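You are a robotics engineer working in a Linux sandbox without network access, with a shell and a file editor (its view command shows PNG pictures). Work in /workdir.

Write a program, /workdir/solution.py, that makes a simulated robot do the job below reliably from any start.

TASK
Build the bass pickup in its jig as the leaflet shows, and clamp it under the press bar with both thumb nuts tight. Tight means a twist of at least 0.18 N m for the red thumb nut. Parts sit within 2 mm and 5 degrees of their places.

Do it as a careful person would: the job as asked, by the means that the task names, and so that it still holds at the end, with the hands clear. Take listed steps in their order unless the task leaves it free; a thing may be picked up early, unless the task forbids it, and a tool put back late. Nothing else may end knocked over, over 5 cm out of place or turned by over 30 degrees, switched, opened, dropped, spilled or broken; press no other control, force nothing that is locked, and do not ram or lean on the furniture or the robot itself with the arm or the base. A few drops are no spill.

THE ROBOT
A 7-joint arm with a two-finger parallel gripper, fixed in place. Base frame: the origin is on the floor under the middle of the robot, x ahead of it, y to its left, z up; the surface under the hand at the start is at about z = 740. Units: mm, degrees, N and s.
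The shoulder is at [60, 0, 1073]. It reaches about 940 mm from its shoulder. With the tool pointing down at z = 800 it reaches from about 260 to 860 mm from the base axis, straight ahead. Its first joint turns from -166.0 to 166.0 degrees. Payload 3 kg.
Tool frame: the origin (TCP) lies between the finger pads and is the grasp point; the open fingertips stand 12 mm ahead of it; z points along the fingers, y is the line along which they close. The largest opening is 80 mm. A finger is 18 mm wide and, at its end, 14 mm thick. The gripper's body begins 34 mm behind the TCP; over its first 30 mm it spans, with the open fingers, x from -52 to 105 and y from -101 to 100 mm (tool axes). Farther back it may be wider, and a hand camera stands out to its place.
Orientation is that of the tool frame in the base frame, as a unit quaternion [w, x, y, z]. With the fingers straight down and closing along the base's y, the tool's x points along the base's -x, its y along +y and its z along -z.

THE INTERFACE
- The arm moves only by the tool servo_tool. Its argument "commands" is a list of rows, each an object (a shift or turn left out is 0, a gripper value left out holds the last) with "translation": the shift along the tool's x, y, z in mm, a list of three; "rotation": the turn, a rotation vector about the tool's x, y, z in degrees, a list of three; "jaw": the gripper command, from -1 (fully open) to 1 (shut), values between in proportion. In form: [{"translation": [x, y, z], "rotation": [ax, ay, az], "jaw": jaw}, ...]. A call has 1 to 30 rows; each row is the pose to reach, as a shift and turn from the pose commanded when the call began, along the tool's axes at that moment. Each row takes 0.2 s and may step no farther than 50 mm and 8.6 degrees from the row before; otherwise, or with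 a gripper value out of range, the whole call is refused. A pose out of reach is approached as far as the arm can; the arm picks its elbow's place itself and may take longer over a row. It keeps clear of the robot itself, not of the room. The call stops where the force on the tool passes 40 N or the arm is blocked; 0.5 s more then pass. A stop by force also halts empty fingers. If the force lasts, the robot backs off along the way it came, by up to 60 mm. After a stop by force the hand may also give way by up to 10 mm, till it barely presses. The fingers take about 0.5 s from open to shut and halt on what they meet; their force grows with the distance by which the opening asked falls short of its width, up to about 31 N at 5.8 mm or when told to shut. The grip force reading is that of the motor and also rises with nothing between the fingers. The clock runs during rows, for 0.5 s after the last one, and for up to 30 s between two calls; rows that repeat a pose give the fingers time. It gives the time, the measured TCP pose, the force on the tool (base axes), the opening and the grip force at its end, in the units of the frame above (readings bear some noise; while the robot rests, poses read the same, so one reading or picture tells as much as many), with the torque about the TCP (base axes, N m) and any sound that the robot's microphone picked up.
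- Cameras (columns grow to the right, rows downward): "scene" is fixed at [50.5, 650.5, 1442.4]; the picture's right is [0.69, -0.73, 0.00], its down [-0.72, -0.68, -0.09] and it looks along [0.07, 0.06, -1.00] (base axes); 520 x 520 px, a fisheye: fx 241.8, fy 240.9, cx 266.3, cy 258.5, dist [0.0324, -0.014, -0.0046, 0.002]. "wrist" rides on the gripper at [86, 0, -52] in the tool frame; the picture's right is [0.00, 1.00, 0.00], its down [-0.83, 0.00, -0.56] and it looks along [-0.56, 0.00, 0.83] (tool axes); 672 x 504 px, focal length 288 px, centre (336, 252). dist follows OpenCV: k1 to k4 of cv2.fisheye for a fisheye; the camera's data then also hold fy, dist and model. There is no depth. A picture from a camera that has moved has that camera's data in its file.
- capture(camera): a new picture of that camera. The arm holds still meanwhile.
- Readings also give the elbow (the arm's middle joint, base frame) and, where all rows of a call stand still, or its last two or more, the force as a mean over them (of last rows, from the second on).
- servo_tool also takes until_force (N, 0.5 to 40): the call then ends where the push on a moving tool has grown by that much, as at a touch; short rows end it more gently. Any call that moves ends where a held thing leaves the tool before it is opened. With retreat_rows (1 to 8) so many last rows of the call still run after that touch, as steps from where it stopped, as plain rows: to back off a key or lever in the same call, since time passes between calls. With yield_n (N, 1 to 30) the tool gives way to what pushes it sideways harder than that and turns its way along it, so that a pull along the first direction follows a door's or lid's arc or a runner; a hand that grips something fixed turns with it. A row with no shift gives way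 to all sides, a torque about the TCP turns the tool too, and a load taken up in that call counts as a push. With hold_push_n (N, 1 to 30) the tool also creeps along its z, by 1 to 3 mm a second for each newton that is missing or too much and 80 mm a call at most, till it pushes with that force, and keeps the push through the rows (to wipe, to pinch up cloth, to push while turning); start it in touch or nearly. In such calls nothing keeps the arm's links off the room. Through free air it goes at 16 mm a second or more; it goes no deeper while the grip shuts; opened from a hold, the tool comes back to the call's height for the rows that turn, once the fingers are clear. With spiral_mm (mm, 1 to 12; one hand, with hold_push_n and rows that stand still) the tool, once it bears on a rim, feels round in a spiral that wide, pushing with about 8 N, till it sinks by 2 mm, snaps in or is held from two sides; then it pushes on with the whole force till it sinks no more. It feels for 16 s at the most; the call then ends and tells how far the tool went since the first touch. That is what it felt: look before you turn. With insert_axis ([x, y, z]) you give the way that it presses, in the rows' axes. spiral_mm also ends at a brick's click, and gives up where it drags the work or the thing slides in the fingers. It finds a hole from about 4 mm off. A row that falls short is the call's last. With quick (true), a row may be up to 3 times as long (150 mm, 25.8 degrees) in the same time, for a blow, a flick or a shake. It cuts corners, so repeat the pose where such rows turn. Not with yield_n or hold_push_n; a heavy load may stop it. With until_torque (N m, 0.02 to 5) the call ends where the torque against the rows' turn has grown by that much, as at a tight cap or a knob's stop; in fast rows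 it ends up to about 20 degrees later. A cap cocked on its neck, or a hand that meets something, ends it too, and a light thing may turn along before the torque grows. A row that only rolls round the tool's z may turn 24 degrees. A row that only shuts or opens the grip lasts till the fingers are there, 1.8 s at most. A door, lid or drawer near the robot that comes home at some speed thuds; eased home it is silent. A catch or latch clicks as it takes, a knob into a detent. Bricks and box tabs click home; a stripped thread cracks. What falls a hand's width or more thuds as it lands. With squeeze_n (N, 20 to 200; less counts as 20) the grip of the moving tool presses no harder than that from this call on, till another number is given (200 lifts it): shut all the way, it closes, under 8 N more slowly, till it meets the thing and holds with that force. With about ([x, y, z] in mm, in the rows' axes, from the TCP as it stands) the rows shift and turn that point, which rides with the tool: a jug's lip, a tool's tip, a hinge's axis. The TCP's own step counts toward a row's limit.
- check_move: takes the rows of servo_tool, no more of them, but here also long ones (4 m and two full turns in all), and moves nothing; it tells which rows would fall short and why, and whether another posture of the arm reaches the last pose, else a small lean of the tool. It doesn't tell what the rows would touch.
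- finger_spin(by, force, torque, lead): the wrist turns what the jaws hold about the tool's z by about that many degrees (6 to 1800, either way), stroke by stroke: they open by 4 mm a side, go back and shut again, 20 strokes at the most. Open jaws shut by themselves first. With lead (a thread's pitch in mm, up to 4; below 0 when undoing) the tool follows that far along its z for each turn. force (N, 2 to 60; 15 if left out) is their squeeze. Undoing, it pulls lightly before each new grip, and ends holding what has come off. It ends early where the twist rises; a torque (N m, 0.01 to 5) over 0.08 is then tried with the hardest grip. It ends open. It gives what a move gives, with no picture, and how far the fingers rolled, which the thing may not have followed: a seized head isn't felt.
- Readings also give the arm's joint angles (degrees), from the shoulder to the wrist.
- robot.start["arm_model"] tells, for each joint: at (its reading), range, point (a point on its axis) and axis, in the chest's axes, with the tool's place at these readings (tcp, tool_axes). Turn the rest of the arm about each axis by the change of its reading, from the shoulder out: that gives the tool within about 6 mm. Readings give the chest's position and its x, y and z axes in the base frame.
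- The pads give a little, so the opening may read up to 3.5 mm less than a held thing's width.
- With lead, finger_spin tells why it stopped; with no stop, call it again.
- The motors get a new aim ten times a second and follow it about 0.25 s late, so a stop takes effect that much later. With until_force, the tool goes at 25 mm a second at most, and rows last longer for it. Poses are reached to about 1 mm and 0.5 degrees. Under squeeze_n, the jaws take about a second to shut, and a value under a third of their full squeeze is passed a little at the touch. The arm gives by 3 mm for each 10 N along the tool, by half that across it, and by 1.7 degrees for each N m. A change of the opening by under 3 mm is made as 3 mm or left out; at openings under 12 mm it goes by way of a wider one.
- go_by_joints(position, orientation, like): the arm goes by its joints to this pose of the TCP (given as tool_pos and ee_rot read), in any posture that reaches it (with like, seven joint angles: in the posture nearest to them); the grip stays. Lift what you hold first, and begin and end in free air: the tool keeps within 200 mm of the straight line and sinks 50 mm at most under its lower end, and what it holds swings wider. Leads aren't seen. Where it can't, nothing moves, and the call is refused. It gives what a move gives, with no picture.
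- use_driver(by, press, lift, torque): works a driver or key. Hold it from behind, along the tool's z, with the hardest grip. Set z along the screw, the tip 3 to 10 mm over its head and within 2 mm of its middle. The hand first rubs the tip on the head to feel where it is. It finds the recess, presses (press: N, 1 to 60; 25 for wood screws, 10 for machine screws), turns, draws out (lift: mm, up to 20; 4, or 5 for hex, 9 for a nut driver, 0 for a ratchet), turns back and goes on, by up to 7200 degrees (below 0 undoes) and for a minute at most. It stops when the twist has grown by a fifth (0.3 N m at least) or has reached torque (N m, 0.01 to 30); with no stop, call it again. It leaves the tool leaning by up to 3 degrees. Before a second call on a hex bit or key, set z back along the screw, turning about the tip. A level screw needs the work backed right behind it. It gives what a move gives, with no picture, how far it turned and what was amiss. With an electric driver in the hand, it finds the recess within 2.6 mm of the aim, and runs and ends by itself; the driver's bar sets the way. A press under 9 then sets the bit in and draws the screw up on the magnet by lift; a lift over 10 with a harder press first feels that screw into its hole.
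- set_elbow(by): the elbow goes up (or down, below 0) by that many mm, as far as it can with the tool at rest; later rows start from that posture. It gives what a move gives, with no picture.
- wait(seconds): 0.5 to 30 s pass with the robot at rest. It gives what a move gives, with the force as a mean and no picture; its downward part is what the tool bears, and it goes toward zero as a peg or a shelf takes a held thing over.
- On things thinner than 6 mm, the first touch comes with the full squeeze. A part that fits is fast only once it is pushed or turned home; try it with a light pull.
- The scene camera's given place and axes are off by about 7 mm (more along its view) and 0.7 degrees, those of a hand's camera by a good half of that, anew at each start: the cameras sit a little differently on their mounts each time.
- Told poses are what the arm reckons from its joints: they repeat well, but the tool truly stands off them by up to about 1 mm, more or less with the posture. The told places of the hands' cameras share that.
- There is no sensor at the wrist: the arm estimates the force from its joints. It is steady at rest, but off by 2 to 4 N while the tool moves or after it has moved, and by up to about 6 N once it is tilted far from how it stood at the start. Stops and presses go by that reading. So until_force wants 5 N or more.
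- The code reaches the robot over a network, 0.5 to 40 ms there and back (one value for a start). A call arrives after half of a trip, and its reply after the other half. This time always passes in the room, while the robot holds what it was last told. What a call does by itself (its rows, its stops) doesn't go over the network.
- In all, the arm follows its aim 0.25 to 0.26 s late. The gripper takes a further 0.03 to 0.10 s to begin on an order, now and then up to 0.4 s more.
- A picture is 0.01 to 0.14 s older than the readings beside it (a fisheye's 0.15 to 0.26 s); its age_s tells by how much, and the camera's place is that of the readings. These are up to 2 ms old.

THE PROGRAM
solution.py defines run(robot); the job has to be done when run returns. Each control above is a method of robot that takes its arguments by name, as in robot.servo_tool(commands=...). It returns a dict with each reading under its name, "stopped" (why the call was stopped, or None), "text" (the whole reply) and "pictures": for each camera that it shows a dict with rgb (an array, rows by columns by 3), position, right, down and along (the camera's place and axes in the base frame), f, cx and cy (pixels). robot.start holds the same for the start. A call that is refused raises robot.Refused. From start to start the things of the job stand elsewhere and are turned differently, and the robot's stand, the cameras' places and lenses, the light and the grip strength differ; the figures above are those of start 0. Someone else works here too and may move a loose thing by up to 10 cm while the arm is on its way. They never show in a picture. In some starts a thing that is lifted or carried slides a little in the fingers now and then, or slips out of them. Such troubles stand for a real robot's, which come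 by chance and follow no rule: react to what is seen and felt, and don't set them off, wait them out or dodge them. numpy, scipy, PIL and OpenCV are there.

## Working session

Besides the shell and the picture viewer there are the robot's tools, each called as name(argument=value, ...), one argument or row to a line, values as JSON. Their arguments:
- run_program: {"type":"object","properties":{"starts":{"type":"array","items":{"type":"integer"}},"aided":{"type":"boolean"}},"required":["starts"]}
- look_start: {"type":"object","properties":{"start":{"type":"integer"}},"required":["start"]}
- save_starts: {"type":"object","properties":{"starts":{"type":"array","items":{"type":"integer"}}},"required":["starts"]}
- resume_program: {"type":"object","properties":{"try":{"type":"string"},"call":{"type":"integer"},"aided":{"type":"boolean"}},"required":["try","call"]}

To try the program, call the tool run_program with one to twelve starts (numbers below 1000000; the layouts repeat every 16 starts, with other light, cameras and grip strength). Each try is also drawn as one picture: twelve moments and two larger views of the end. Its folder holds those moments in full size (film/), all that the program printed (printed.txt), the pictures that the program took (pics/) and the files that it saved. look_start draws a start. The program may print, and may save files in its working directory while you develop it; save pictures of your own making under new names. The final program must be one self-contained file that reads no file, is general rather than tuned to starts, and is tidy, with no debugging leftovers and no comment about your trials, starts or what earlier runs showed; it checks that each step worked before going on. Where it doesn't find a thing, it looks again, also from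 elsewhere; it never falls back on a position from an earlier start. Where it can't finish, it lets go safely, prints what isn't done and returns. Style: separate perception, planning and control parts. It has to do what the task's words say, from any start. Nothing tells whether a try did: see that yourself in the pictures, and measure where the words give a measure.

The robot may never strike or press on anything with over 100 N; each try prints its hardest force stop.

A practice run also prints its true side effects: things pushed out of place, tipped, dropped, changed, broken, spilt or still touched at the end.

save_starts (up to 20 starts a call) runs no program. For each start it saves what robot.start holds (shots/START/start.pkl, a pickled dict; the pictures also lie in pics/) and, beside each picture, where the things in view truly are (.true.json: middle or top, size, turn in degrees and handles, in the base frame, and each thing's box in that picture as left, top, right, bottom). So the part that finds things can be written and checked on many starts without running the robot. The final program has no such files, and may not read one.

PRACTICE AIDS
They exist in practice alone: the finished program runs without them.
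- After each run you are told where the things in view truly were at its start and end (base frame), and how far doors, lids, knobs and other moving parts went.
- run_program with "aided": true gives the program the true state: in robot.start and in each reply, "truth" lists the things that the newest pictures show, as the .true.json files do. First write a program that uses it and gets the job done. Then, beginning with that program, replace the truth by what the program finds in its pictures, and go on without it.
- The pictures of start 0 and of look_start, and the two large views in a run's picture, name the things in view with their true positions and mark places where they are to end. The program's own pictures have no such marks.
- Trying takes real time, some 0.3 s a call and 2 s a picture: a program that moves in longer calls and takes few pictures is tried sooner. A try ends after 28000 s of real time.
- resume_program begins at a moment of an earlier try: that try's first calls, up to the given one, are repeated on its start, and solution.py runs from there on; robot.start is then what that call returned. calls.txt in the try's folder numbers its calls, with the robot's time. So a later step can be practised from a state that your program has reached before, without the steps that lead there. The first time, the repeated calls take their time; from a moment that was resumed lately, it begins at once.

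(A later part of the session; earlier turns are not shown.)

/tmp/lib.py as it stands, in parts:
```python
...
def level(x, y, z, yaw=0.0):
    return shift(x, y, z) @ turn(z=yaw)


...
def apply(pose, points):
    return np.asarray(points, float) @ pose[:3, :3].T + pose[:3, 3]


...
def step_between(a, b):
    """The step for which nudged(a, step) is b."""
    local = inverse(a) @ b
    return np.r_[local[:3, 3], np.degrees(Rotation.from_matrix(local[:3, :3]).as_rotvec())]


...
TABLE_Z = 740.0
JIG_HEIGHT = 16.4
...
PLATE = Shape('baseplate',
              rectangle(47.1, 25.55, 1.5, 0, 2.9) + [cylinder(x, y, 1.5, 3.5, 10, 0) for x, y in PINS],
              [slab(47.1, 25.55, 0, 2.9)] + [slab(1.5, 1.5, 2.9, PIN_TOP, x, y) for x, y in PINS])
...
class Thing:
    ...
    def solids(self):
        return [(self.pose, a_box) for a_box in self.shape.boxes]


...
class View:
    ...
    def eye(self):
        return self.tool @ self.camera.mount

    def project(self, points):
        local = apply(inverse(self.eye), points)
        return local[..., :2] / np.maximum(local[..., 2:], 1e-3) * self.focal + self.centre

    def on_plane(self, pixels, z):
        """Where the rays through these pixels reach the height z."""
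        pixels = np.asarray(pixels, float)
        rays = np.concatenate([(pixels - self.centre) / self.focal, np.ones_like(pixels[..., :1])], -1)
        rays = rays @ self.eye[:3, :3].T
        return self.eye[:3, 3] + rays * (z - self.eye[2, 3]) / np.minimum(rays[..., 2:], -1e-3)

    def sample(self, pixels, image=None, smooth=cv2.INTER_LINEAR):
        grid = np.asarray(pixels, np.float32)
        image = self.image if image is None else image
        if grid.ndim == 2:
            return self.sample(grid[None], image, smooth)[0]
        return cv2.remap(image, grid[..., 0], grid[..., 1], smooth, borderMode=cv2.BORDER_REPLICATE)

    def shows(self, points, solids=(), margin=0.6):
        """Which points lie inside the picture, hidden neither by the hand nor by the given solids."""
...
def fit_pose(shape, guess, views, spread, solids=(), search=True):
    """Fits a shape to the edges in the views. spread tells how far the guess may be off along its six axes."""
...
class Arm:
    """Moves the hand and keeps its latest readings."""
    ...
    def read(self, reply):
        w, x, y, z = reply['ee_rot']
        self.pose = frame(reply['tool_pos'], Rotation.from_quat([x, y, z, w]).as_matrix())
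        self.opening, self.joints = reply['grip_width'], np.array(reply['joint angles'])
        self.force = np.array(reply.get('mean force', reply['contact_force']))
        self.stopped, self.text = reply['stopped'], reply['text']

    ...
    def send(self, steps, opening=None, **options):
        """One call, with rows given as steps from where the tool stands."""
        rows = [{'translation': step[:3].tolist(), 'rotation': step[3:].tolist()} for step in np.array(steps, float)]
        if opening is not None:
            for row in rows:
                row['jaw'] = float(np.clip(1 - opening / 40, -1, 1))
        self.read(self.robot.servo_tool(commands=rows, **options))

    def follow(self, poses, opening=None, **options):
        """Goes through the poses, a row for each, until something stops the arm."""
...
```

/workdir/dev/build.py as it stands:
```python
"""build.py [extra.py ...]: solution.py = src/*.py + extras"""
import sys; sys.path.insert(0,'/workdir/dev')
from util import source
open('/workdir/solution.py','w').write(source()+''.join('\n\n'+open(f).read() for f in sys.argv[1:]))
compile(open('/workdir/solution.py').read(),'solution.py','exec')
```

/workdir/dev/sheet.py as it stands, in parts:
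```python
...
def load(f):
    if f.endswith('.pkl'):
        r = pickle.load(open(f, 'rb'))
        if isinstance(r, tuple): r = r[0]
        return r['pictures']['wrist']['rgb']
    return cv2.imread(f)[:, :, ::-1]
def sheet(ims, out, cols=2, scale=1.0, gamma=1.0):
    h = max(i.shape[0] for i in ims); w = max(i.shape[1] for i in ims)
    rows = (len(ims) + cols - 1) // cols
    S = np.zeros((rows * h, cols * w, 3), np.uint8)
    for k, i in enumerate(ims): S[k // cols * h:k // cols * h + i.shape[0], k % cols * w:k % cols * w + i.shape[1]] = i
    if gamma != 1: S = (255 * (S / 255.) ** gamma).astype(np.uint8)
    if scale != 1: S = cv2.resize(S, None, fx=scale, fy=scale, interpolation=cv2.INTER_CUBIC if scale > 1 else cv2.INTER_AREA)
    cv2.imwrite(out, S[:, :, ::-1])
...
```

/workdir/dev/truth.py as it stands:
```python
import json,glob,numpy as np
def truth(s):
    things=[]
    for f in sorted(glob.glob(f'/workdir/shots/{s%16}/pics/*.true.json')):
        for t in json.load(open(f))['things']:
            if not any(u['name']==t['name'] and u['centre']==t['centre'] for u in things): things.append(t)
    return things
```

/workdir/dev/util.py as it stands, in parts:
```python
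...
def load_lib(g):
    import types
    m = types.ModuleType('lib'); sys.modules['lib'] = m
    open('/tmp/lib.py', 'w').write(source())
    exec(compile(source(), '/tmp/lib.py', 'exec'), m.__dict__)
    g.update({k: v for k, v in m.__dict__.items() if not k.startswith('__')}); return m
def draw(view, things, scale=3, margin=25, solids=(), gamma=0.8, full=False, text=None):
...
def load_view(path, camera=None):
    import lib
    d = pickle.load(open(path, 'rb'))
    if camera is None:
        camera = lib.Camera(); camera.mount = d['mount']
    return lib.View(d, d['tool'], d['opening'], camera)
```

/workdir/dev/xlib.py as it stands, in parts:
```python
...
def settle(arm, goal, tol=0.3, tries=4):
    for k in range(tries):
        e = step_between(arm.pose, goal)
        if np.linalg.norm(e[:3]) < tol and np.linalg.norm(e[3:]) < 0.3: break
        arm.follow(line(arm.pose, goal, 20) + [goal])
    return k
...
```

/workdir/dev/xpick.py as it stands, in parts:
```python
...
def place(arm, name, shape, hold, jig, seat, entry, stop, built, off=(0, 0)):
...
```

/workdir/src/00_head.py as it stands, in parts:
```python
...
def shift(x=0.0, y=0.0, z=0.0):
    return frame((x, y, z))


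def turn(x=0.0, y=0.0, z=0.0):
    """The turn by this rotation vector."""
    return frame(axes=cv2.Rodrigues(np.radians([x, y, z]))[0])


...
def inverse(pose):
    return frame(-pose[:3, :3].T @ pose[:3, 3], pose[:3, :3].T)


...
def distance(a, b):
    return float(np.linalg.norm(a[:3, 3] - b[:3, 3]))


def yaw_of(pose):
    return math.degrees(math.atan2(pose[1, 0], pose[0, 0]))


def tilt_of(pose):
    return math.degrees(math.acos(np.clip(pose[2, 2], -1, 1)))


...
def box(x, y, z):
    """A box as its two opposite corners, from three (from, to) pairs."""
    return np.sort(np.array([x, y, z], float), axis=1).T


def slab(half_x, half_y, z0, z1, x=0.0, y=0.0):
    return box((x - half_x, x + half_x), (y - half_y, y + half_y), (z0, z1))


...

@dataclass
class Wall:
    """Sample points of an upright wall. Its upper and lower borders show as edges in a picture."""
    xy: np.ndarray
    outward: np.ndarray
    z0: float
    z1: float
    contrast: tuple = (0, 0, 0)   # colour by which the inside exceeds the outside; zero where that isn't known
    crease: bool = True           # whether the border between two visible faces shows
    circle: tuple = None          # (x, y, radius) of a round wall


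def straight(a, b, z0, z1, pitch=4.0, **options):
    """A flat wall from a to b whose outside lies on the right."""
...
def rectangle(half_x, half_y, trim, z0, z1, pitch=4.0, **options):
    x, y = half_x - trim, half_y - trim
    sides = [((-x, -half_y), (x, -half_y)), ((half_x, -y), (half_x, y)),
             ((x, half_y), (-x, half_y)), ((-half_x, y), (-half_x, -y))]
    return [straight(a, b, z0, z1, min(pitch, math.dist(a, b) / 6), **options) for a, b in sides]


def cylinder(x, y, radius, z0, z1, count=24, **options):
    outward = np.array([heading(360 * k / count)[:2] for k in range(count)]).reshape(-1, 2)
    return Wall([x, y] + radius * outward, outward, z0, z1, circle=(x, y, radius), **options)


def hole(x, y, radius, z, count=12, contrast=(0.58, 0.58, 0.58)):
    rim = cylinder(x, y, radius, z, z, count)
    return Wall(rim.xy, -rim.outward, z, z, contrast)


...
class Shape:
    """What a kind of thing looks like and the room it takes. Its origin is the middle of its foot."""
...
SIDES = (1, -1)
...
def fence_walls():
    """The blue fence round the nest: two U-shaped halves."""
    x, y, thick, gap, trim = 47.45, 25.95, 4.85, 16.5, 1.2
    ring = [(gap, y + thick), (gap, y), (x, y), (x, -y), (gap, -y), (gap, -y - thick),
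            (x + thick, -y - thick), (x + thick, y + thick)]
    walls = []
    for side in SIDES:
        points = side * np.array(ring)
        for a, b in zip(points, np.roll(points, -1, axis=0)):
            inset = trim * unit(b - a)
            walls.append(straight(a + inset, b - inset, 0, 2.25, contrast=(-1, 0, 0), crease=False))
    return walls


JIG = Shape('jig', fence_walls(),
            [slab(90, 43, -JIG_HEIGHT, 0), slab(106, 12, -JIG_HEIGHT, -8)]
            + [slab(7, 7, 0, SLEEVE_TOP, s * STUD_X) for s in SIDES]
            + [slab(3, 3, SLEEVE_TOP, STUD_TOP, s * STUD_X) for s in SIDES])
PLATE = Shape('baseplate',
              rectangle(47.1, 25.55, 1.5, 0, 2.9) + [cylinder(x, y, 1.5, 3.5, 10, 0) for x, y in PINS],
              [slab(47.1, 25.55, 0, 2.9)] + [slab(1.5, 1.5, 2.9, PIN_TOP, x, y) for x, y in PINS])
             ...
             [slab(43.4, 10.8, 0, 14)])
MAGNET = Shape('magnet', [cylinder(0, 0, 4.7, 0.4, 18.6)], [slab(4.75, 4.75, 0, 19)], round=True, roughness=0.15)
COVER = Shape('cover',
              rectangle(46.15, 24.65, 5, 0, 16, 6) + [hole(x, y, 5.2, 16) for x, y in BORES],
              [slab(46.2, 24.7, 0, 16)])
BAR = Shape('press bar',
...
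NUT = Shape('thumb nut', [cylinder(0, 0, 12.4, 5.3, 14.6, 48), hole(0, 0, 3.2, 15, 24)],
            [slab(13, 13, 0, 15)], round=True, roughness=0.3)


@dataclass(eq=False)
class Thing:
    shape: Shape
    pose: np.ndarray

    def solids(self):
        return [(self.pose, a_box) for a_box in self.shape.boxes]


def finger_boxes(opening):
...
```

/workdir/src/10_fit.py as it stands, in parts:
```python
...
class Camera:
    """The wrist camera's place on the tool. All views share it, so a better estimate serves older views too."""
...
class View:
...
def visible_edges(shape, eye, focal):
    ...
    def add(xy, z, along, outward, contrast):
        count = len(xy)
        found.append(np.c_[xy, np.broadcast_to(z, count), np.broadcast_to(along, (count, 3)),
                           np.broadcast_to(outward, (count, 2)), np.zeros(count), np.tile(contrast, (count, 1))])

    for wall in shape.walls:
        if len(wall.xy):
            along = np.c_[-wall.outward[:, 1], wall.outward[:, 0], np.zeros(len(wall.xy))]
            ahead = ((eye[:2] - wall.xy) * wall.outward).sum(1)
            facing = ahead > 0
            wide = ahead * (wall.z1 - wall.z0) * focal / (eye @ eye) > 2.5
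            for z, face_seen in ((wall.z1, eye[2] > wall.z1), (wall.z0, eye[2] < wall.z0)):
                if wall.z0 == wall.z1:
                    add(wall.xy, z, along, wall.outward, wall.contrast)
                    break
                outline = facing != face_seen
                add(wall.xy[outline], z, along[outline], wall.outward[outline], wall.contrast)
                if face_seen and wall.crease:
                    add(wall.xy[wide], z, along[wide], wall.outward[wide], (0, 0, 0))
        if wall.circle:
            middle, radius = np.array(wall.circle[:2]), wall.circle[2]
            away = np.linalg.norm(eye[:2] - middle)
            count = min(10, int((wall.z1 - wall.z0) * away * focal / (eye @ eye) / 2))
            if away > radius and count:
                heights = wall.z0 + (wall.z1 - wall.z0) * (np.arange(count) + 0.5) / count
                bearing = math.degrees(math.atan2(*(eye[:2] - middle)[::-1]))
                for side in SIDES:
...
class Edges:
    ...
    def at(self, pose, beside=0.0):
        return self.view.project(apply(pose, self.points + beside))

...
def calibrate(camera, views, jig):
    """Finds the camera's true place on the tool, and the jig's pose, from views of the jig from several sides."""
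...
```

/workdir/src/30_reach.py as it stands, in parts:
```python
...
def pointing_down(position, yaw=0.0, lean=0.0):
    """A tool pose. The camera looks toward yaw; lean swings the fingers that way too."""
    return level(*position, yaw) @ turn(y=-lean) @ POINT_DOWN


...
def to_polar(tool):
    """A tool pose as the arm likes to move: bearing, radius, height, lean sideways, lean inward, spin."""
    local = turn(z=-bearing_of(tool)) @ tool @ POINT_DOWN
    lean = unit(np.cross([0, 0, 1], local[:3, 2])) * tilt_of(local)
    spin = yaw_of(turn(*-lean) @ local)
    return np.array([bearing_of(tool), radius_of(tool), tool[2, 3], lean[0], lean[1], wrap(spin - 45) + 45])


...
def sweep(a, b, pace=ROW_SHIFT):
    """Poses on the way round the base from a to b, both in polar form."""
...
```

resume_program(
  try="008_start8",
  call=426,
)

```text
start 8: the program ran to its end; ended at 1320 s after 22 calls; force stops 0; side effects: none; picture: runs/010_start8/film.png
truly, at the start (base frame, mm): brass baseplate middle [492.0, 286.0, 746.0], turned 14.0 degrees; wound coil middle [744.0, 399.0, 747.0], turned 98.0 degrees; wound coil middle [512.0, 464.0, 747.0], turned 152.0 degrees; rod magnet middle [526.0, 135.0, 749.0], turned 28.0 degrees; rod magnet middle [723.0, 251.0, 749.0], turned 98.0 degrees; rod magnet middle [517.0, -49.0, 749.0], turned 178.0 degrees; rod magnet middle [678.0, -34.0, 749.0], turned 158.0 degrees; rod magnet middle [603.0, -16.0, 749.0], turned -65.0 degrees; rod magnet middle [511.0, 19.0, 749.0], turned 110.0 degrees; rod magnet middle [725.0, 189.0, 749.0], turned 41.0 degrees; pickup cover shell middle [466.0, 564.0, 748.0], turned 31.0 degrees; press bar middle [790.0, -79.0, 746.0], turned 87.0 degrees; red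 thumb nut middle [584.0, 235.0, 747.0], turned 124.0 degrees; red thumb nut middle [475.0, 113.0, 747.0], turned -9.0 degrees; magnet holder middle [610.0, 125.0, 748.0], turned -90.0 degrees
truly, at the end (base frame, mm): brass baseplate middle [645.0, 350.0, 762.0], turned 90.0 degrees; wound coil middle [634.0, 350.0, 766.0], turned 90.0 degrees; pickup cover shell middle [480.0, 517.0, 748.0], turned 31.0 degrees; press bar middle [645.0, 350.0, 784.0], turned 90.0 degrees; red thumb nut middle [645.0, 418.0, 798.0], turned -169.0 degrees; plate rest middle [585.0, 550.0, 745.0], turned -90.0 degrees; pickup leaflet middle [907.0, 419.0, 873.0], turned -85.0 degrees; magnet holder middle [610.0, 125.0, 748.0], turned -90.0 degrees
[644.  282.5 810.6]
spin [0.97 0.27 1.32] 38.8 [-0.49 -1.1   0.99] -34.0 ['time_s: 1072.8', 'wrist_torque: [-0.03, -0.03, 0.07]', 'fingers rolled: 544.0', 'strokes: 6', 'stopped: the twist at the wrist rose to the torque asked for']
{'stopped': 'the twist at the wrist rose to the torque asked for', 'time_s': 1072.8, 'tool_pos': [644.5, 283.4, 809.3], 'ee_rot': [-0.001, -0.557, 0.83, 0.015], 'contact_force': [-0.6, -1.1, 1.0], 'mean force': [-0.49, -1.1, 0.99], 'wrist_torque': [-0.03, -0.03, 0.07], 'grip_width': 38.8, 'gripper_force': 0.1, 'joint angles': [10.5, 40.0, 16.1, 103.1, -13.6, 39.3, -34.0], 'elbow': [315.0, 71.1, 1264.0], 'chest position': [0.1, -0.2, 1072.8], 'chest axes': [[1.0, 0.0, 0.0], [0.0, 1.0, 0.0], [0.0, 0.0, 1.0]], 'stops so far': '3, the hardest at 48 N', 'fingers rolled': 544.0, 'strokes': 6, 'pictures': {}}
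again [0.55 0.69 1.71] 39.2 [1.54 1.55 0.87] -3.0 ['time_s: 1086.9', 'wrist_torque: [-0.2, 0.32, -0.06]', 'fingers rolled: 36.0', 'strokes: 2', 'stopped: the twist at the wrist rose to the torque asked for']
shut [0.65 0.67 1.71] 24.6 [1.85 1.65 0.98] -3.0 ['time_s: 1088.2', 'wrist_torque: [-0.44, 0.31, -0.15]']
twist [0.63 0.57 1.61] 24.6 [ 1.4  1.  -0.6] -2.4 ['time_s: 1089.2', 'wrist_torque: [-0.23, 0.34, -0.3]', 'stopped in row 3: the torque grew by the amount asked; the commanded pose is now the measured one']
[   0.63    0.57    1.61    0.52    0.36 -136.37]
spin [0.8 0.8 3.7] 39.4 [ 0.45 -0.03 -0.72] 108.9 ['time_s: 1161.1', 'wrist_torque: [-0.02, 0.09, 0.13]', 'fingers rolled: 1010.0', 'strokes: 7']
spin [ 0.85 -0.1   6.8 ] 40.2 [ 0.76 -0.78 -0.2 ] 109.0 ['time_s: 1222.4', 'wrist_torque: [-0.14, 0.1, 0.06]', 'fingers rolled: 900.0', 'strokes: 6']
spin [ 0.57 -0.03  7.1 ] 39.8 [ 0.83  0.01 -1.35] 35.6 ['time_s: 1259.3', 'wrist_torque: [-0.08, 0.03, 0.18]', 'fingers rolled: 319.0', 'strokes: 4', 'stopped: the twist at the wrist rose to the torque asked for']
spin [ 0.14 -0.28  7.2 ] 38.8 [ 0.78 -0.82  0.45] 40.4 ['time_s: 1271.8', 'wrist_torque: [-0.01, 0.12, 0.18]', 'fingers rolled: 2.0', 'strokes: 2', 'stopped: the twist at the wrist rose to the torque asked for']
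spin [ 1.53 -0.28  7.5 ] 39.0 [ 0.57 -0.4   0.06] -33.2 ['time_s: 1320.1', 'wrist_torque: [0.0, 0.25, 0.16]', 'fingers rolled: 331.0', 'strokes: 5', 'stopped: the twist at the wrist rose to the torque asked for']
```

```bash
cd /workdir && grep finger_spin runs/010_start8/calls.txt | tail -5; cat > dev/x5.py <<'E'
def nut(arm):
    r = arm.robot.capture(camera='wrist')
    t = [t for t in r['truth'] if 'nut' in t['name']]
    t = min(t, key=lambda t: math.dist(t['centre'][:2], arm.pose[:2, 3]))
    return t
def run(robot):
    arm = Arm(robot); p = arm.pose[:3, 3].copy()
    print(nut(arm))
    def raw(rows, **kw):
        r = robot.servo_tool(commands=rows, **kw); arm.read(r); return r
    for stroke in range(2):
        goal = pointing_down(p, 200)
        arm.follow(sweep(to_polar(arm.pose), to_polar(goal)) + [goal], 40); settle(arm, goal)
        arm.send([np.zeros(6)] * 3, 0)
        out = []
        for k in range(28):
            r = raw([{'rotation': [0, 0, a]} for a in (3, 6, 9, 9, 9)])
            out.append('%.0f/%.2f/%.0f' % (arm.joints[6], r['wrist_torque'][2], nut(arm)['yaw']))
            extra = [l for l in arm.text.split('\n') if 'sound' in l or 'stopped' in l or 'heard' in l]
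            if extra: out.append(str(extra))
        print(' '.join(out), arm.opening, r['gripper_force'], nut(arm)['foot_top_z'])
        arm.send([np.zeros(6)] * 3, 40)
E
python3 dev/build.py dev/xlib.py dev/x5.py
```

```text
439 1161.1 s finger_spin
441 1222.4 s finger_spin
443 1259.3 s finger_spin
445 1271.8 s finger_spin
447 1320.1 s finger_spin
```

resume_program(
  try="010_start8",
  call=441,
  aided=true,
)

```text
start 8: the program ran to its end; ended at 1344 s after 131 calls; force stops 0; side effects: none; picture: runs/011_start8/film.png
truly, at the start (base frame, mm): brass baseplate middle [492.0, 286.0, 746.0], turned 14.0 degrees; wound coil middle [744.0, 399.0, 747.0], turned 98.0 degrees; wound coil middle [512.0, 464.0, 747.0], turned 152.0 degrees; rod magnet middle [526.0, 135.0, 749.0], turned 28.0 degrees; rod magnet middle [723.0, 251.0, 749.0], turned 98.0 degrees; rod magnet middle [517.0, -49.0, 749.0], turned 178.0 degrees; rod magnet middle [678.0, -34.0, 749.0], turned 158.0 degrees; rod magnet middle [603.0, -16.0, 749.0], turned -65.0 degrees; rod magnet middle [511.0, 19.0, 749.0], turned 110.0 degrees; rod magnet middle [725.0, 189.0, 749.0], turned 41.0 degrees; pickup cover shell middle [466.0, 564.0, 748.0], turned 31.0 degrees; press bar middle [790.0, -79.0, 746.0], turned 87.0 degrees; red thumb nut middle [584.0, 235.0, 747.0], turned 124.0 degrees; red thumb nut middle [475.0, 113.0, 747.0], turned -9.0 degrees; magnet holder middle [610.0, 125.0, 748.0], turned -90.0 degrees
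truly, at the end (base frame, mm): brass baseplate middle [645.0, 350.0, 762.0], turned 90.0 degrees; wound coil middle [634.0, 350.0, 766.0], turned 90.0 degrees; pickup cover shell middle [480.0, 517.0, 748.0], turned 31.0 degrees; press bar middle [645.0, 350.0, 784.0], turned 90.0 degrees; red thumb nut middle [645.0, 418.0, 798.0], turned 164.0 degrees; plate rest middle [585.0, 550.0, 745.0], turned -90.0 degrees; pickup leaflet middle [907.0, 419.0, 873.0], turned -85.0 degrees; magnet holder middle [610.0, 125.0, 748.0], turned -90.0 degrees
{'name': 'red thumb nut', 'centre': [645.0, 418.0, 799.0], 'size': [26.0, 26.0, 15.0], 'yaw': 94.0, 'tilt': 0, 'foot_top_z': [791.0, 806.0]}
-137/-0.03/85 -129/0.19/76 -121/0.15/67 -112/-0.01/58 -104/0.01/49 -96/0.02/40 -87/-0.03/31 -79/0.07/22 -71/0.10/13 -63/0.10/4 -55/0.15/-5 -46/0.06/-14 -38/0.08/-23 -30/0.18/-32 -22/0.16/-41 -14/0.14/-50 -6/0.02/-59 2/0.15/-68 10/0.18/-77 19/0.13/-86 26/0.20/-95 34/0.10/-104 43/0.09/-113 51/-0.03/-122 59/0.15/-131 67/0.13/-140 75/0.14/-149 83/0.01/-157 24.4 43.5 [790.0, 805.0]
-137/0.33/-165 -129/0.29/-166 -121/0.21/-171 -112/0.37/-178 -104/0.55/174 -95/0.40/173 -87/0.25/173 -79/0.28/173 -71/0.51/172 -62/0.36/171 -54/0.04/171 -46/0.44/171 -38/0.47/170 -29/0.14/170 -22/0.17/169 -14/0.20/169 -6/0.31/168 3/0.01/168 10/0.58/168 19/0.31/167 27/0.12/167 35/0.36/166 43/0.58/166 51/0.33/165 60/0.05/165 67/0.43/165 75/0.32/164 84/0.12/164 24.8 43.0 [790.0, 805.0]
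```

```bash
cd /workdir && cat > dev/t2.py <<'E'
import sys; sys.path.insert(0,'dev')
from util import *; load_lib(globals())
from truth import truth
def crop(v,p,half,size=200):
    c=v.project(np.array(p,float)); s=v.focal/np.linalg.norm(v.eye[:3,3]-p)*half
    g=np.stack(np.meshgrid(np.linspace(-s,s,size),np.linspace(-s,s,size)),-1)+c
    return (255*(v.sample(g,smooth=cv2.INTER_CUBIC).clip(0,255)/255)**0.7).astype(np.uint8)
ims=[]
for n,p in [('mag0_a',(525,135,749)),('mag0_b',(525,135,749)),('mag2_a',(516,-49,749)),('mag2_b',(516,-49,749))]:
    ims.append(crop(load_view(f'runs/007_start8/v_{n}.pkl'),p,16))
for n in ('mag1_d','mag1_h1','mag2_h1'):
    v=load_view(f'runs/007_start8/v_{n}.pkl'); ims.append(crop(v,apply(v.tool,(0,0,14)),16))
for s in (1,2,10,12,15,7,5):
    run=glob.glob(f'runs/00[56]_start{s}')[0]
    m=[t for t in truth(s) if 'magnet'==t['name'][4:]][1]['centre']
    vs=[load_view(f) for f in sorted(glob.glob(run+'/v_s*.pkl'))]
    vs=sorted([v for v in vs if v.shows(np.array([m],float))[0]],key=lambda v:np.linalg.norm(v.eye[:3,3]-m))
    ims+= [crop(v,m,30) for v in vs[:3]]
ims=ims[:7]+ims[7::3]+ims[8::3]+ims[9::3]
sheet(ims,'view/a.png',7)
E
python3 dev/t2.py
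```

```text
(no output)
```

View /workdir/view/a.png

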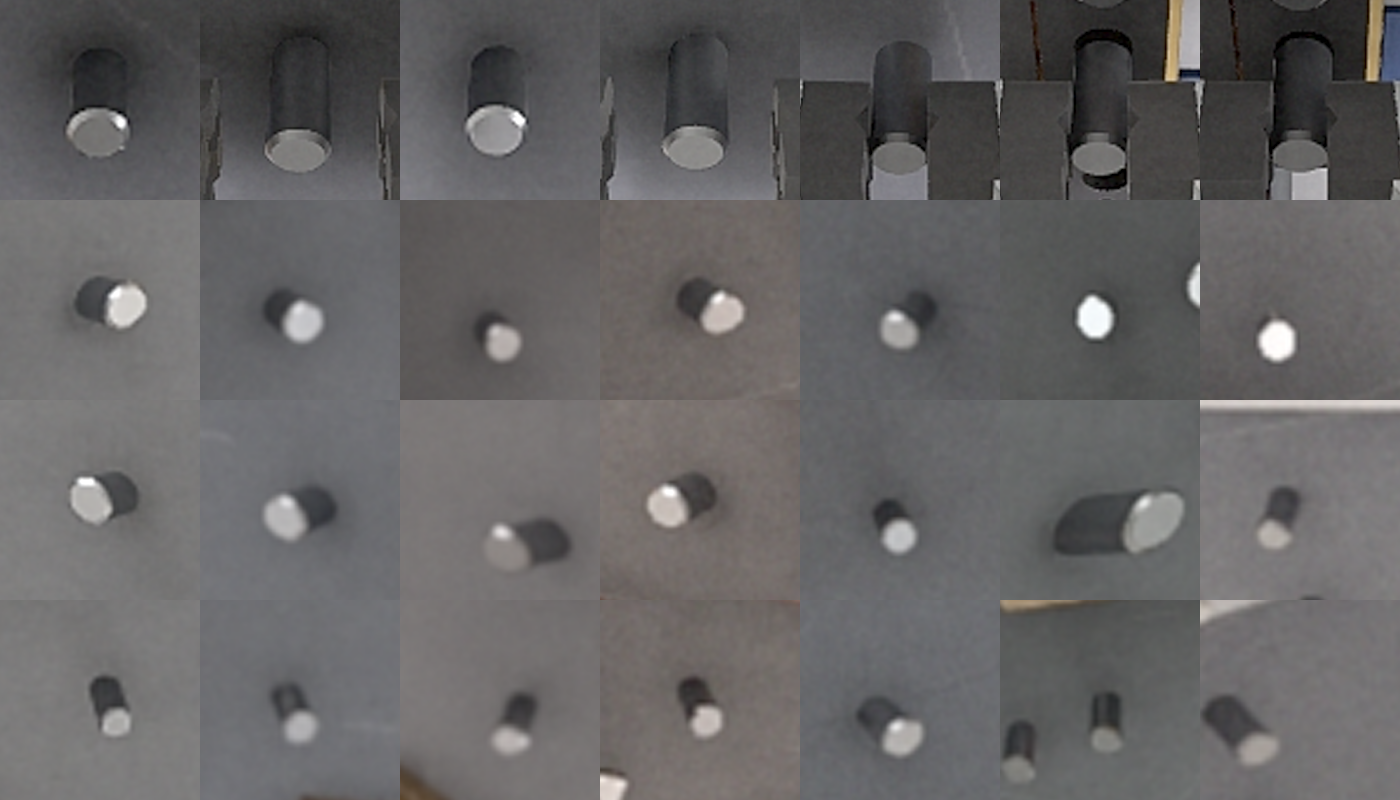

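```bash
cd /workdir && cat > dev/t3.py <<'E'
import sys; sys.path.insert(0,'dev')
from util import *; load_lib(globals())
np.set_printoptions(precision=2,suppress=True,linewidth=200)
ims=[]
for n in ('plate_a','plate_b'):
    v=load_view(f'runs/007_start8/v_{n}.pkl')
    f=fit_pose(PLATE,level(491.3,286.2,738.9,14),[v],(1,1,0.3,0,0,1)); print(f.quality,f.pose[:3,3])
    ims.append(draw(v,[(PLATE,f.pose)],3,10)[:700])
sheet(ims,'view/a.png',2)
E
python3 dev/t3.py
```

```text
0.878130639333457 [490.51 285.85 738.43]
0.9245193363331892 [491.31 285.76 738.31]
```

View /workdir/view/a.png

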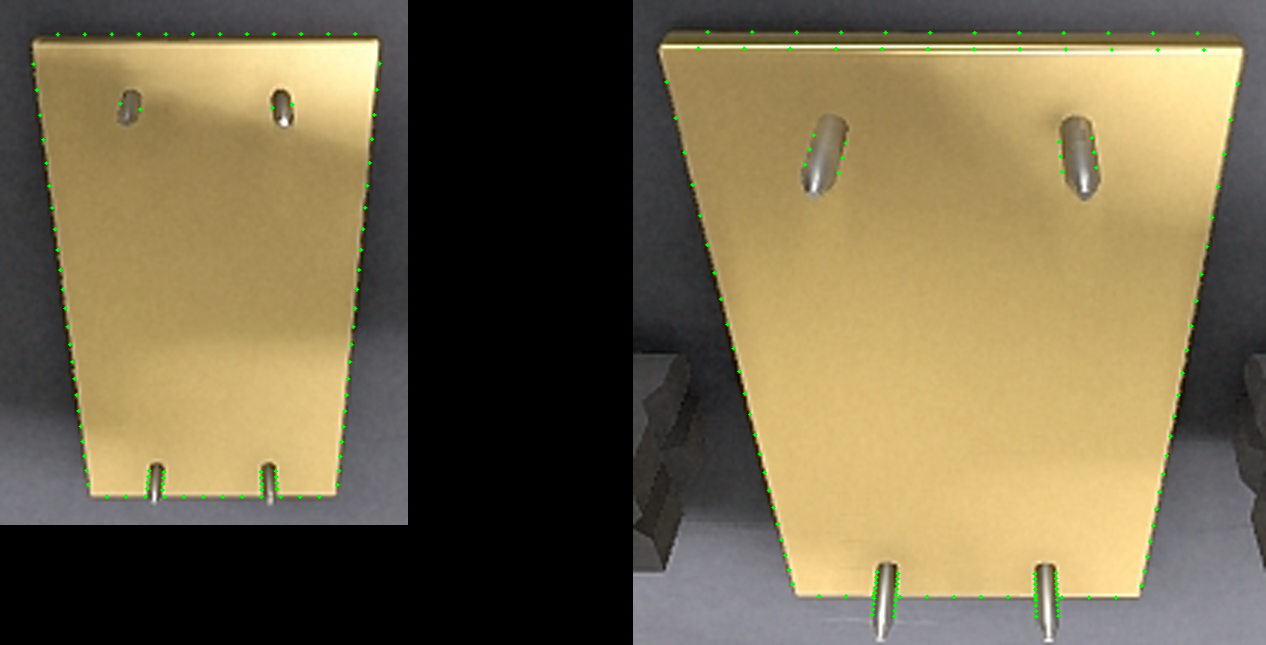

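```bash
cd /workdir && cat > dev/t4.py <<'E'
import sys; sys.path.insert(0,'dev')
from util import *; load_lib(globals())
def ortho(v,c,half,z,s=2):
    g=np.stack(np.meshgrid(np.arange(-half,half,1/s),-np.arange(-half,half,1/s)),-1)+c
    p=np.concatenate([g,np.full(g.shape[:2]+(1,),z)],-1)
    return (255*(v.sample(v.project(p),smooth=cv2.INTER_CUBIC).clip(0,255)/255)**0.8).astype(np.uint8)
ims=[]
for n in ('cover_a','coil1_a'):
    r='008' if n=='cover_a' else '007'
    v=load_view(f'runs/{r}_start8/v_{n}.pkl'); ims.append(ortho(v,(584,550),50,744,4))
v=load_view('runs/007_start8/v_mag0_a.pkl'); ims.append(ortho(v,(609,125),100,756,2))
for s,c in ((9,(598,457)),(12,(580,400)),(14,(270,470))):
    vs=[load_view(f) for f in sorted(glob.glob(f'runs/006_start{s}/v_s*.pkl'))]
    m=np.array([*c,748.])
    v=min([v for v in vs if v.shows(m[None])[0]],key=lambda v:np.linalg.norm(v.eye[:3,3]-m)); ims.append(ortho(v,c,100,748,2))
sheet(ims,'view/a.png',3)
E
python3 dev/t4.py; python3 - <<'E'
import sys,glob,json
for s in (2,9,12,14):
    for f in glob.glob(f'/workdir/shots/{s}/pics/*.true.json'):
        for t in json.load(open(f))['things']:
            if 'plate' in t['name'] and 'scene' in f: print(s,t)
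E
```

```text
2 {'name': 'brass baseplate', 'centre': [583.0, 414.0, 753.0], 'size': [94.0, 51.0, 12.0], 'yaw': 154.0, 'tilt': 9, 'foot_top_z': [740.0, 767.0], 'box': [224, 148, 245, 158]}
2 {'name': 'plate rest', 'centre': [626.0, 415.0, 745.0], 'size': [68.0, 40.0, 11.0], 'yaw': -103.0, 'tilt': 0, 'foot_top_z': [740.0, 751.0]}
9 {'name': 'brass baseplate', 'centre': [598.0, 457.0, 753.0], 'size': [94.0, 51.0, 12.0], 'yaw': -125.0, 'tilt': 8, 'foot_top_z': [740.0, 767.0], 'box': [215, 460, 265, 490]}
12 {'name': 'brass baseplate', 'centre': [570.0, 385.0, 754.0], 'size': [94.0, 51.0, 12.0], 'yaw': -180.0, 'tilt': 15, 'foot_top_z': [740.0, 768.0], 'box': [449, 276, 471, 302]}
12 {'name': 'plate rest', 'centre': [597.0, 431.0, 745.0], 'size': [68.0, 40.0, 11.0], 'yaw': -96.0, 'tilt': 0, 'foot_top_z': [740.0, 751.0], 'box': [463, 280, 473, 291]}
14 {'name': 'brass baseplate', 'centre': [266.0, 463.0, 752.0], 'size': [94.0, 51.0, 12.0], 'yaw': -117.0, 'tilt': 7, 'foot_top_z': [740.0, 763.0], 'box': [318, 478, 369, 516]}
```

View /workdir/view/a.png

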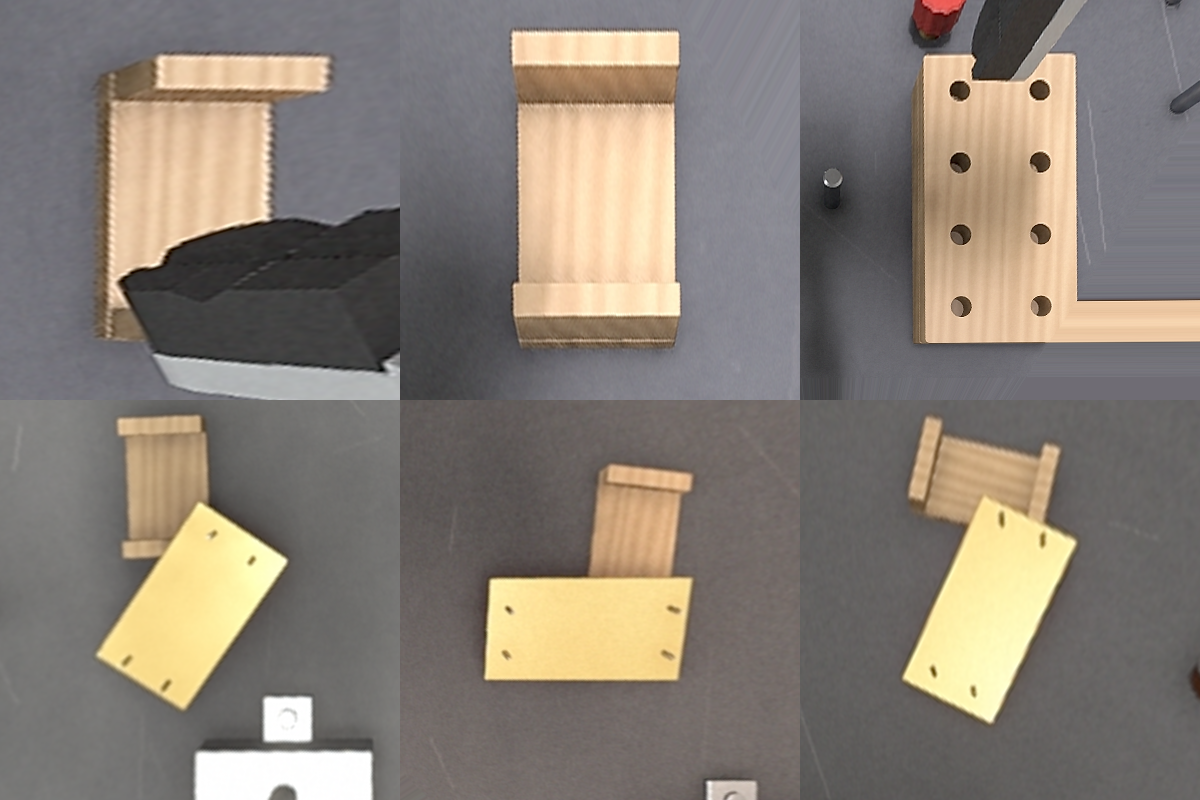

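```bash
cd /workdir && python3 - <<'E'
s=open('src/00_head.py').read()
s=s.replace('''def hole(x, y, radius, z, count=12, contrast=(0.58, 0.58, 0.58)):
    rim = cylinder(x, y, radius, z, z, count)
    return Wall(rim.xy, -rim.outward, z, z, contrast)
''','''def hole(x, y, radius, z, count=12):
    rim = cylinder(x, y, radius, z, z, count)
    return Wall(rim.xy, -rim.outward, z, z, BRIGHTER)
''')
s=s.replace('''@dataclass
class Wall:''','''BRIGHTER, DARKER, BLUER, UNKNOWN = (0.58, 0.58, 0.58), (-0.58, -0.58, -0.58), (-1, 0, 0), (0, 0, 0)


@dataclass
class Wall:''')
s=s.replace('''    contrast: tuple = (0, 0, 0)   # colour by which the inside exceeds the outside; zero where that isn't known
    crease: bool = True           # whether the border between two visible faces shows
''','''    contrast: tuple = UNKNOWN     # how the colour inside differs from that outside
    crease: bool = True           # whether the border between two visible faces shows
    capped: bool = False          # whether another wall stands for its upper border
''')
s=s.replace("contrast=(-1, 0, 0), crease=False","contrast=BLUER, crease=False")
s=s.replace("rectangle(47.1, 25.55, 1.5, 0, 2.9)","rectangle(46.95, 25.4, 1.5, 0.1, 2.7)")
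s=s.replace("""MAGNET = Shape('magnet', [cylinder(0, 0, 4.7, 0.4, 18.6)], [slab(4.75, 4.75, 0, 19)], round=True, roughness=0.15)""",
"""MAGNET = Shape('magnet',
               [cylinder(0, 0, 4.55, 18.6, 18.6, 32, contrast=BRIGHTER),
                cylinder(0, 0, 4.75, 0.5, 17.5, contrast=DARKER, crease=False, capped=True)],
               [slab(4.75, 4.75, 0, 19)], round=True, roughness=0.1)""")
s=s.replace('''            [slab(13, 13, 0, 15)], round=True, roughness=0.3)
''','''            [slab(13, 13, 0, 15)], round=True, roughness=0.3)
HOLDER = Shape('magnet holder',
               rectangle(72, 38, 4, 0, 16.5, 6) + [hole(x, s * 20, 5.2, 16.5) for x in (-54, -18, 18, 54) for s in SIDES],
               [slab(72, 38, 0, 17)])
REST = Shape('plate rest', rectangle(34, 20, 1, 7, 7), [slab(34, 20, 0, 3.5)] + [slab(4, 20, 0, 11, s * 30) for s in SIDES])
LEAFLET_SLOPE = turn(x=54)
LEAFLET_FOOT = Shape('leaflet', [straight((-210, 0), (210, 0), 1, 1, contrast=BRIGHTER)], [slab(210, 1, 0, 1)])
LEAFLET = Shape('leaflet',
                [straight(a, b, 0, 0, 8, contrast=BRIGHTER)
                 for a, b in itertools.pairwise([(-210, 200), (-210, 0), (210, 0), (210, 200)])],
                [box((-212, 212), (0, 330), (-8, 2))])
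''')
open('src/00_head.py','w').write(s)
s=open('src/10_fit.py').read()
s=s.replace('''            for z, face_seen in ((wall.z1, eye[2] > wall.z1), (wall.z0, eye[2] < wall.z0)):''','''            for z, face_seen in ((wall.z1, eye[2] > wall.z1), (wall.z0, eye[2] < wall.z0))[wall.capped:]:''')
s=s.replace("wall.outward[wide], (0, 0, 0))","wall.outward[wide], UNKNOWN)")
open('src/10_fit.py','w').write(s)
E
python3 -c "import sys; print(sys.version)"
cat > src/20_find.py <<'E'


MAP_PITCH = 2                     # mm between the cells of an edge map
CLEAR_ROWS = 325                  # the fingers hide nothing above this row of a picture
SIGHT = 480.0                     # farther from the camera, small things are too coarse to tell


def edge_map(views, area, z, contrast):
    """The edges at height z within area (two corners), from all views together.

    Each cell holds the direction of the change toward contrast, and the doubled direction of any change. Edges at
    other heights fall on different cells in different views, and so fade.
    """
    low, high = np.floor(area[0]), np.floor(area[1])
    size = (high - low).astype(int) // MAP_PITCH * MAP_PITCH
    total = np.zeros((size[1], size[0], 5), np.float32)
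    for view in views:
        first = np.clip(view.eye[:2, 3] - SIGHT - low, 0, size).astype(int)
        last = np.clip(view.eye[:2, 3] + SIGHT - low, 0, size).astype(int)
        if np.any(last - first < 8):
            continue
        x, y = np.meshgrid(*(np.arange(a, b, dtype=np.float32) for a, b in zip(first, last)))
        to_eye = (inverse(view.eye) @ shift(*low, z)).astype(np.float32)
        right, down, depth = (row[0] * x + row[1] * y + row[3] for row in to_eye[:3])
        away = np.sqrt(right ** 2 + down ** 2 + depth ** 2)
        u, v = (a / np.maximum(depth, 1) * view.focal + float(c) for a, c in zip((right, down), view.centre))
        weight = (u > 3) & (u < view.image.shape[1] - 4) & (v > 3) & (v < CLEAR_ROWS) & (away < SIGHT)
        weight = weight * np.minimum(250 / away, 1.3) ** 4
        top = np.log(cv2.GaussianBlur(view.sample(np.dstack([u, v])), (0, 0), 0.8) + 25)
        gx, gy = cv2.Sobel(top, -1, 1, 0, scale=1 / 8), cv2.Sobel(top, -1, 0, 1, scale=1 / 8)
        sx, sy = gx @ np.float32(contrast), gy @ np.float32(contrast)
        xx, yy, xy = (gx * gx) @ np.ones(3, np.float32), (gy * gy) @ np.ones(3, np.float32), (gx * gy) @ np.ones(3, np.float32)
        signed, doubled = weight / np.sqrt(sx * sx + sy * sy + 0.06 ** 2), weight / (xx + yy + 0.05 ** 2)
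        total[first[1]:last[1], first[0]:last[0]] += np.dstack([sx * signed, sy * signed, (xx - yy) * doubled, 2 * xy * doubled, weight])
    return cv2.resize(total[..., :4] / (total[..., 4:] + 0.03), tuple(size // MAP_PITCH), interpolation=cv2.INTER_AREA), low


def top_pattern(walls, yaw, half):
    """What the upper borders of the walls look like in an edge map."""
    pattern = np.zeros((2 * half + 1, 2 * half + 1, 4), np.float32)
    axes = turn(z=yaw)[:2, :2]
    for wall in walls:
        spots, (nx, ny) = wall.xy @ axes.T / MAP_PITCH + half, axes @ wall.outward.T
        zero = np.zeros_like(nx)
        values = np.c_[-nx, -ny, zero, zero] if any(wall.contrast) else np.c_[zero, zero, nx * nx - ny * ny, 2 * nx * ny]
        for corner in itertools.product((0, 1), repeat=2):
            cells = np.floor(spots).astype(int) + corner
            np.add.at(pattern, (cells[:, 1], cells[:, 0]), values * np.prod(1 - np.abs(spots - cells), axis=1)[:, None])
    return pattern / sum(len(wall.xy) for wall in walls)


def likely_poses(shape, views, area, foot_z, count, turns=180):
    """The level poses in the area at which the shape's top matches the views best."""
    walls = [wall for wall in shape.walls if len(wall.xy) and not wall.capped]
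    radius = max(np.linalg.norm(wall.xy, axis=1).max() for wall in walls)
    half = int(radius / MAP_PITCH) + 2
    contrast = next((wall.contrast for wall in walls if any(wall.contrast)), BRIGHTER)
    edges, low = edge_map(views, area + np.array([[-1], [1]]) * half * MAP_PITCH, foot_z + walls[0].z1, contrast)
    yaws = [0.0] if shape.round else np.linspace(0, turns, int(math.radians(turns) * radius / 4) + 1, endpoint=False)
    best, best_yaw = -1.0, 0.0
    for yaw in yaws:
        score = cv2.matchTemplate(edges, top_pattern(walls, yaw, half), cv2.TM_CCORR)
        best, best_yaw = np.maximum(best, score), np.where(score > best, yaw, best_yaw)
    rows, columns = np.nonzero((best == ndimage.maximum_filter(best, 7)) & (best > 0.08))
    order = np.argsort(-best[rows, columns])[:count]
    return [(float(best[r, c]), level(*(low + (np.array([c, r]) + half + 0.25) * MAP_PITCH), foot_z, best_yaw[r, c]))
            for r, c in zip(rows[order], columns[order])]


def best_views(views, pose, count, solids=()):
    """The nearest views that show this place."""
    spot = apply(pose, [(0, 0, 12)])
    showing = [view for view in views if distance(view.eye, pose) < SIGHT and view.shows(spot, solids)[0]]
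    return sorted(showing, key=lambda view: distance(view.eye, pose))[:count]
E
cat > dev/t5.py <<'E'
import sys; sys.path.insert(0,'dev')
from util import *; load_lib(globals())
import time
np.set_printoptions(precision=1,suppress=True,linewidth=200)
AREA=np.array([[-60,-480],[1000,900.]])
out={}
for s in range(16):
    cam=Camera(); vs=[load_view(f,cam) for f in sorted(glob.glob(f'runs/00[56]_start{s}/v_s*.pkl'))]
    t=time.time(); c=likely_poses(JIG,vs,AREA,756.4,3); t=time.time()-t
    jig=c[0][1]
    j=calibrate(cam,best_views(vs,jig,8),jig)
    l=likely_poses(LEAFLET_FOOT,vs,np.array([jig[:2,3]-300,jig[:2,3]+300]),740,2,360)
    f=fit_pose(LEAFLET,l[0][1]@LEAFLET_SLOPE,best_views(vs,l[0][1],5),(10,3,3,2,1,1))
    print(s,round(t,1),[round(x[0],2) for x in c],jig[:3,3],None if j is None else (j[:3,3],round(yaw_of(j),1)),cam.mount[:3,3],'leaf',[round(x[0],2) for x in l],(inverse(j)@f.pose)[:3,3],round(yaw_of(f.pose)-yaw_of(j)),round(tilt_of(f.pose)),round(f.quality,2))
    out[s]=(cam.mount,j,f.pose)
pickle.dump(out,open('dev/cal16.pkl','wb'))
E
python3 dev/t5.py
```

```text
3.13.15 (main, Aug  5 2026, 12:25:43) [GCC 15.3.0]Traceback (most recent call last):
  File "/workdir/dev/t5.py", line 14, in <module>
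    print(s,round(t,1),[round(x[0],2) for x in c],jig[:3,3],None if j is None else (j[:3,3],round(yaw_of(j),1)),cam.mount[:3,3],'leaf',[round(x[0],2) for x in l],(inverse(j)@f.pose)[:3,3],round(yaw_of(f.pose)-yaw_of(j)),round(tilt_of(f.pose)),round(f.quality,2))
                                                                                                                                                                   ~~~~~~~^^^
  File "/tmp/lib.py", line 44, in inverse
    return frame(-pose[:3, :3].T @ pose[:3, 3], pose[:3, :3].T)
                  ~~~~^^^^^^^^
TypeError: 'NoneType' object is not subscriptable
```

```bash
cd /workdir && cat > /tmp/d.py <<'E'
import sys; sys.path.insert(0,'dev')
from util import *; load_lib(globals())
np.set_printoptions(precision=1,suppress=True,linewidth=200)
AREA=np.array([[-60,-480],[1000,900.]])
for s in (0,2,5):
    cam=Camera(); vs=[load_view(f,cam) for f in sorted(glob.glob(f'runs/00[56]_start{s}/v_s*.pkl'))]
    c=likely_poses(JIG,vs,AREA,756.4,3); print([(round(a,2),p[:2,3],round(yaw_of(p))) for a,p in c])
    jig=c[0][1]
    for v in best_views(vs,jig,8):
        f=fit_pose(JIG,jig,[v],(5,5,6,.7,.7,1.5),Thing(JIG, jig).solids()[2:]); print('  ',round(distance(v.eye,jig)),round(f.quality,2),round(f.share,2),step_between(jig,f.pose))
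E
python3 /tmp/d.py
```

```text
[(0.28, array([528.5, 372.5]), 88), (0.25, array([640.5, 302.5]), 88), (0.2, array([632.5, 620.5]), 130)]
   288 0.47 1.0 [-0.  -2.1 -1.7  0.4  0.  -0.2]
   336 0.34 0.95 [ 5.9  0.2  2.6 -0.  -0.1 -0.1]
   373 0.42 0.99 [-1.8 -5.8 -5.2  0.4 -0.4 -0.3]
   434 0.46 1.0 [ 1.2 -2.2  2.6 -0.1  0.1 -0.2]
   461 0.34 0.92 [ 3.4  4.7  6.2 -0.2 -0.1 -1.1]
   474 0.4 1.0 [ 7.8 -1.2 -6.1 -0.2  0.3  0. ]
[(0.53, array([646.5, 200.5]), 92), (0.3, array([662.5, 200.5]), 92), (0.24, array([628.5, 200.5]), 92)]
   285 0.99 1.0 [-0.2 -2.  -1.9 -0.  -0.  -2. ]
   366 0.99 1.0 [ 0.5  5.5 -1.7 -0.1  0.2 -1.9]
   373 0.99 0.51 [-1.7 -2.5 -0.6  0.1 -0.  -2.2]
   441 0.99 1.0 [-0.8 -2.8 -1.8  0.1 -0.2 -1.8]
   442 0.99 0.93 [-1.8  6.7 -0.1 -0.1  0.1 -1.9]
[(0.21, array([604.5, 454.5]), 134), (0.19, array([588.5, 458.5]), 134), (0.14, array([-19.5, 438.5]), 138)]
   318 1.0 0.92 [14.  12.2 -4.9  0.  -0.   0.6]
   322 0.99 1.0 [-1.2 -5.4 -5.  -0.1  0.   0.3]
   382 0.98 0.85 [-5.5 -4.  -6.  -0.1  0.3  0.5]
   456 0.37 0.93 [ 6.4  3.8 -9.5  0.   0.2  0.3]
   463 0.96 0.92 [13.4  6.3 -2.1  0.   0.1  0.4]
```

```bash
cd /workdir && python3 - <<'E'
s=open('src/20_find.py').read()
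s=s.replace("def likely_poses(shape, views, area, foot_z, count, turns=180):","def likely_poses(shape, views, area, foot_z, count, contrast=BRIGHTER, turns=180):")
s=s.replace("    contrast = next((wall.contrast for wall in walls if any(wall.contrast)), BRIGHTER)\n","")
s+='''

def square(point, half):
    return np.array([point[:2] - half, point[:2] + half])


def find_jig(view):
    """The jig's rough pose, told by its blue fence, or None."""
    area = square(view.on_plane((view.centre[0], CLEAR_ROWS / 2), TABLE_Z), 280)
    for score, pose in likely_poses(JIG, [view], area, TABLE_Z + JIG_HEIGHT, 1, contrast=(-0.7, 0, 0.7)):
        fit = fit_pose(JIG, pose, [view], (2, 2, 6, 0.5, 0.5, 2), Thing(JIG, pose).solids()[2:])
        if score > 0.3 and fit.quality > 0.8 and fit.share > 0.7:
            return level(*fit.pose[:2, 3], pose[2, 3], yaw_of(fit.pose))
    return None
'''
open('src/20_find.py','w').write(s)
E
cat > dev/t5.py <<'E'
import sys; sys.path.insert(0,'dev')
from util import *; load_lib(globals())
import time
np.set_printoptions(precision=1,suppress=True,linewidth=200)
out={}
for s in range(16):
    cam=Camera(); vs=[load_view(f,cam) for f in sorted(glob.glob(f'runs/00[56]_start{s}/v_s*.pkl'))]
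    t=time.time(); c=[find_jig(v) for v in vs]; t=time.time()-t
    js=[x for x in c if x is not None]; jig=js[0]
    j=calibrate(cam,best_views(vs,jig,8),jig)
    l=likely_poses(LEAFLET_FOOT,vs,square(jig[:3,3],300),740,2,turns=360)
    f=fit_pose(LEAFLET,l[0][1]@LEAFLET_SLOPE,best_views(vs,l[0][1],5),(10,3,3,2,1,1))
    print(s,round(t,1),''.join('.' if x is None else 'x' for x in c),np.ptp([x[:2,3] for x in js],axis=0),j[:3,3],round(yaw_of(j),1),cam.mount[:3,3],'leaf',[round(x[0],2) for x in l],(inverse(j)@f.pose)[:3,3],round(yaw_of(f.pose)-yaw_of(j)),round(tilt_of(f.pose)),round(f.quality,2))
    out[s]=(cam.mount,j,f.pose)
pickle.dump(out,open('dev/cal16.pkl','wb'))
E
python3 dev/t5.py
```

```text
0 7.9 ......xx....xx.. [11.5  3.2] [645.3 299.1 763.9] 89.9 [ 81.9  -2.4 -52.7] leaf [0.27, 0.27] [  58.9 -136.7  -11.9] -180 51 0.7
1 8.4 ..x...x.....xx.. [1.1 4.2] [645.5 199.1 757.6] 89.9 [ 85.   -2.4 -52.9] leaf [0.54, 0.53] [  49.7 -185.7  -12. ] -179 60 0.89
2 8.4 ..x...x.....xx.. [8.6 1.9] [644.5 200.1 756.6] 90.0 [ 89.6   2.9 -54.5] leaf [0.78, 0.78] [  59.1 -154.   -12.1] -186 56 0.72
3 8.2 ......xx....xx.. [2.2 0.9] [644.9 300.  754.8] 90.0 [ 85.4  -2.5 -51.2] leaf [0.62, 0.62] [  68.  -168.4  -11.2] -178 60 0.95
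4 8.2 ......xx....xx.. [10.5  4.4] [694.9 350.  760.2] 90.0 [ 80.7  -0.3 -52.4] leaf [0.41, 0.41] [ -33.  -162.1  -17. ] -175 54 0.65Traceback (most recent call last):
  File "/workdir/dev/t5.py", line 13, in <module>
    print(s,round(t,1),''.join('.' if x is None else 'x' for x in c),np.ptp([x[:2,3] for x in js],axis=0),j[:3,3],round(yaw_of(j),1),cam.mount[:3,3],'leaf',[round(x[0],2) for x in l],(inverse(j)@f.pose)[:3,3],round(yaw_of(f.pose)-yaw_of(j)),round(tilt_of(f.pose)),round(f.quality,2))
                                                                                                          ~^^^^^^
TypeError: 'NoneType' object is not subscriptable
```

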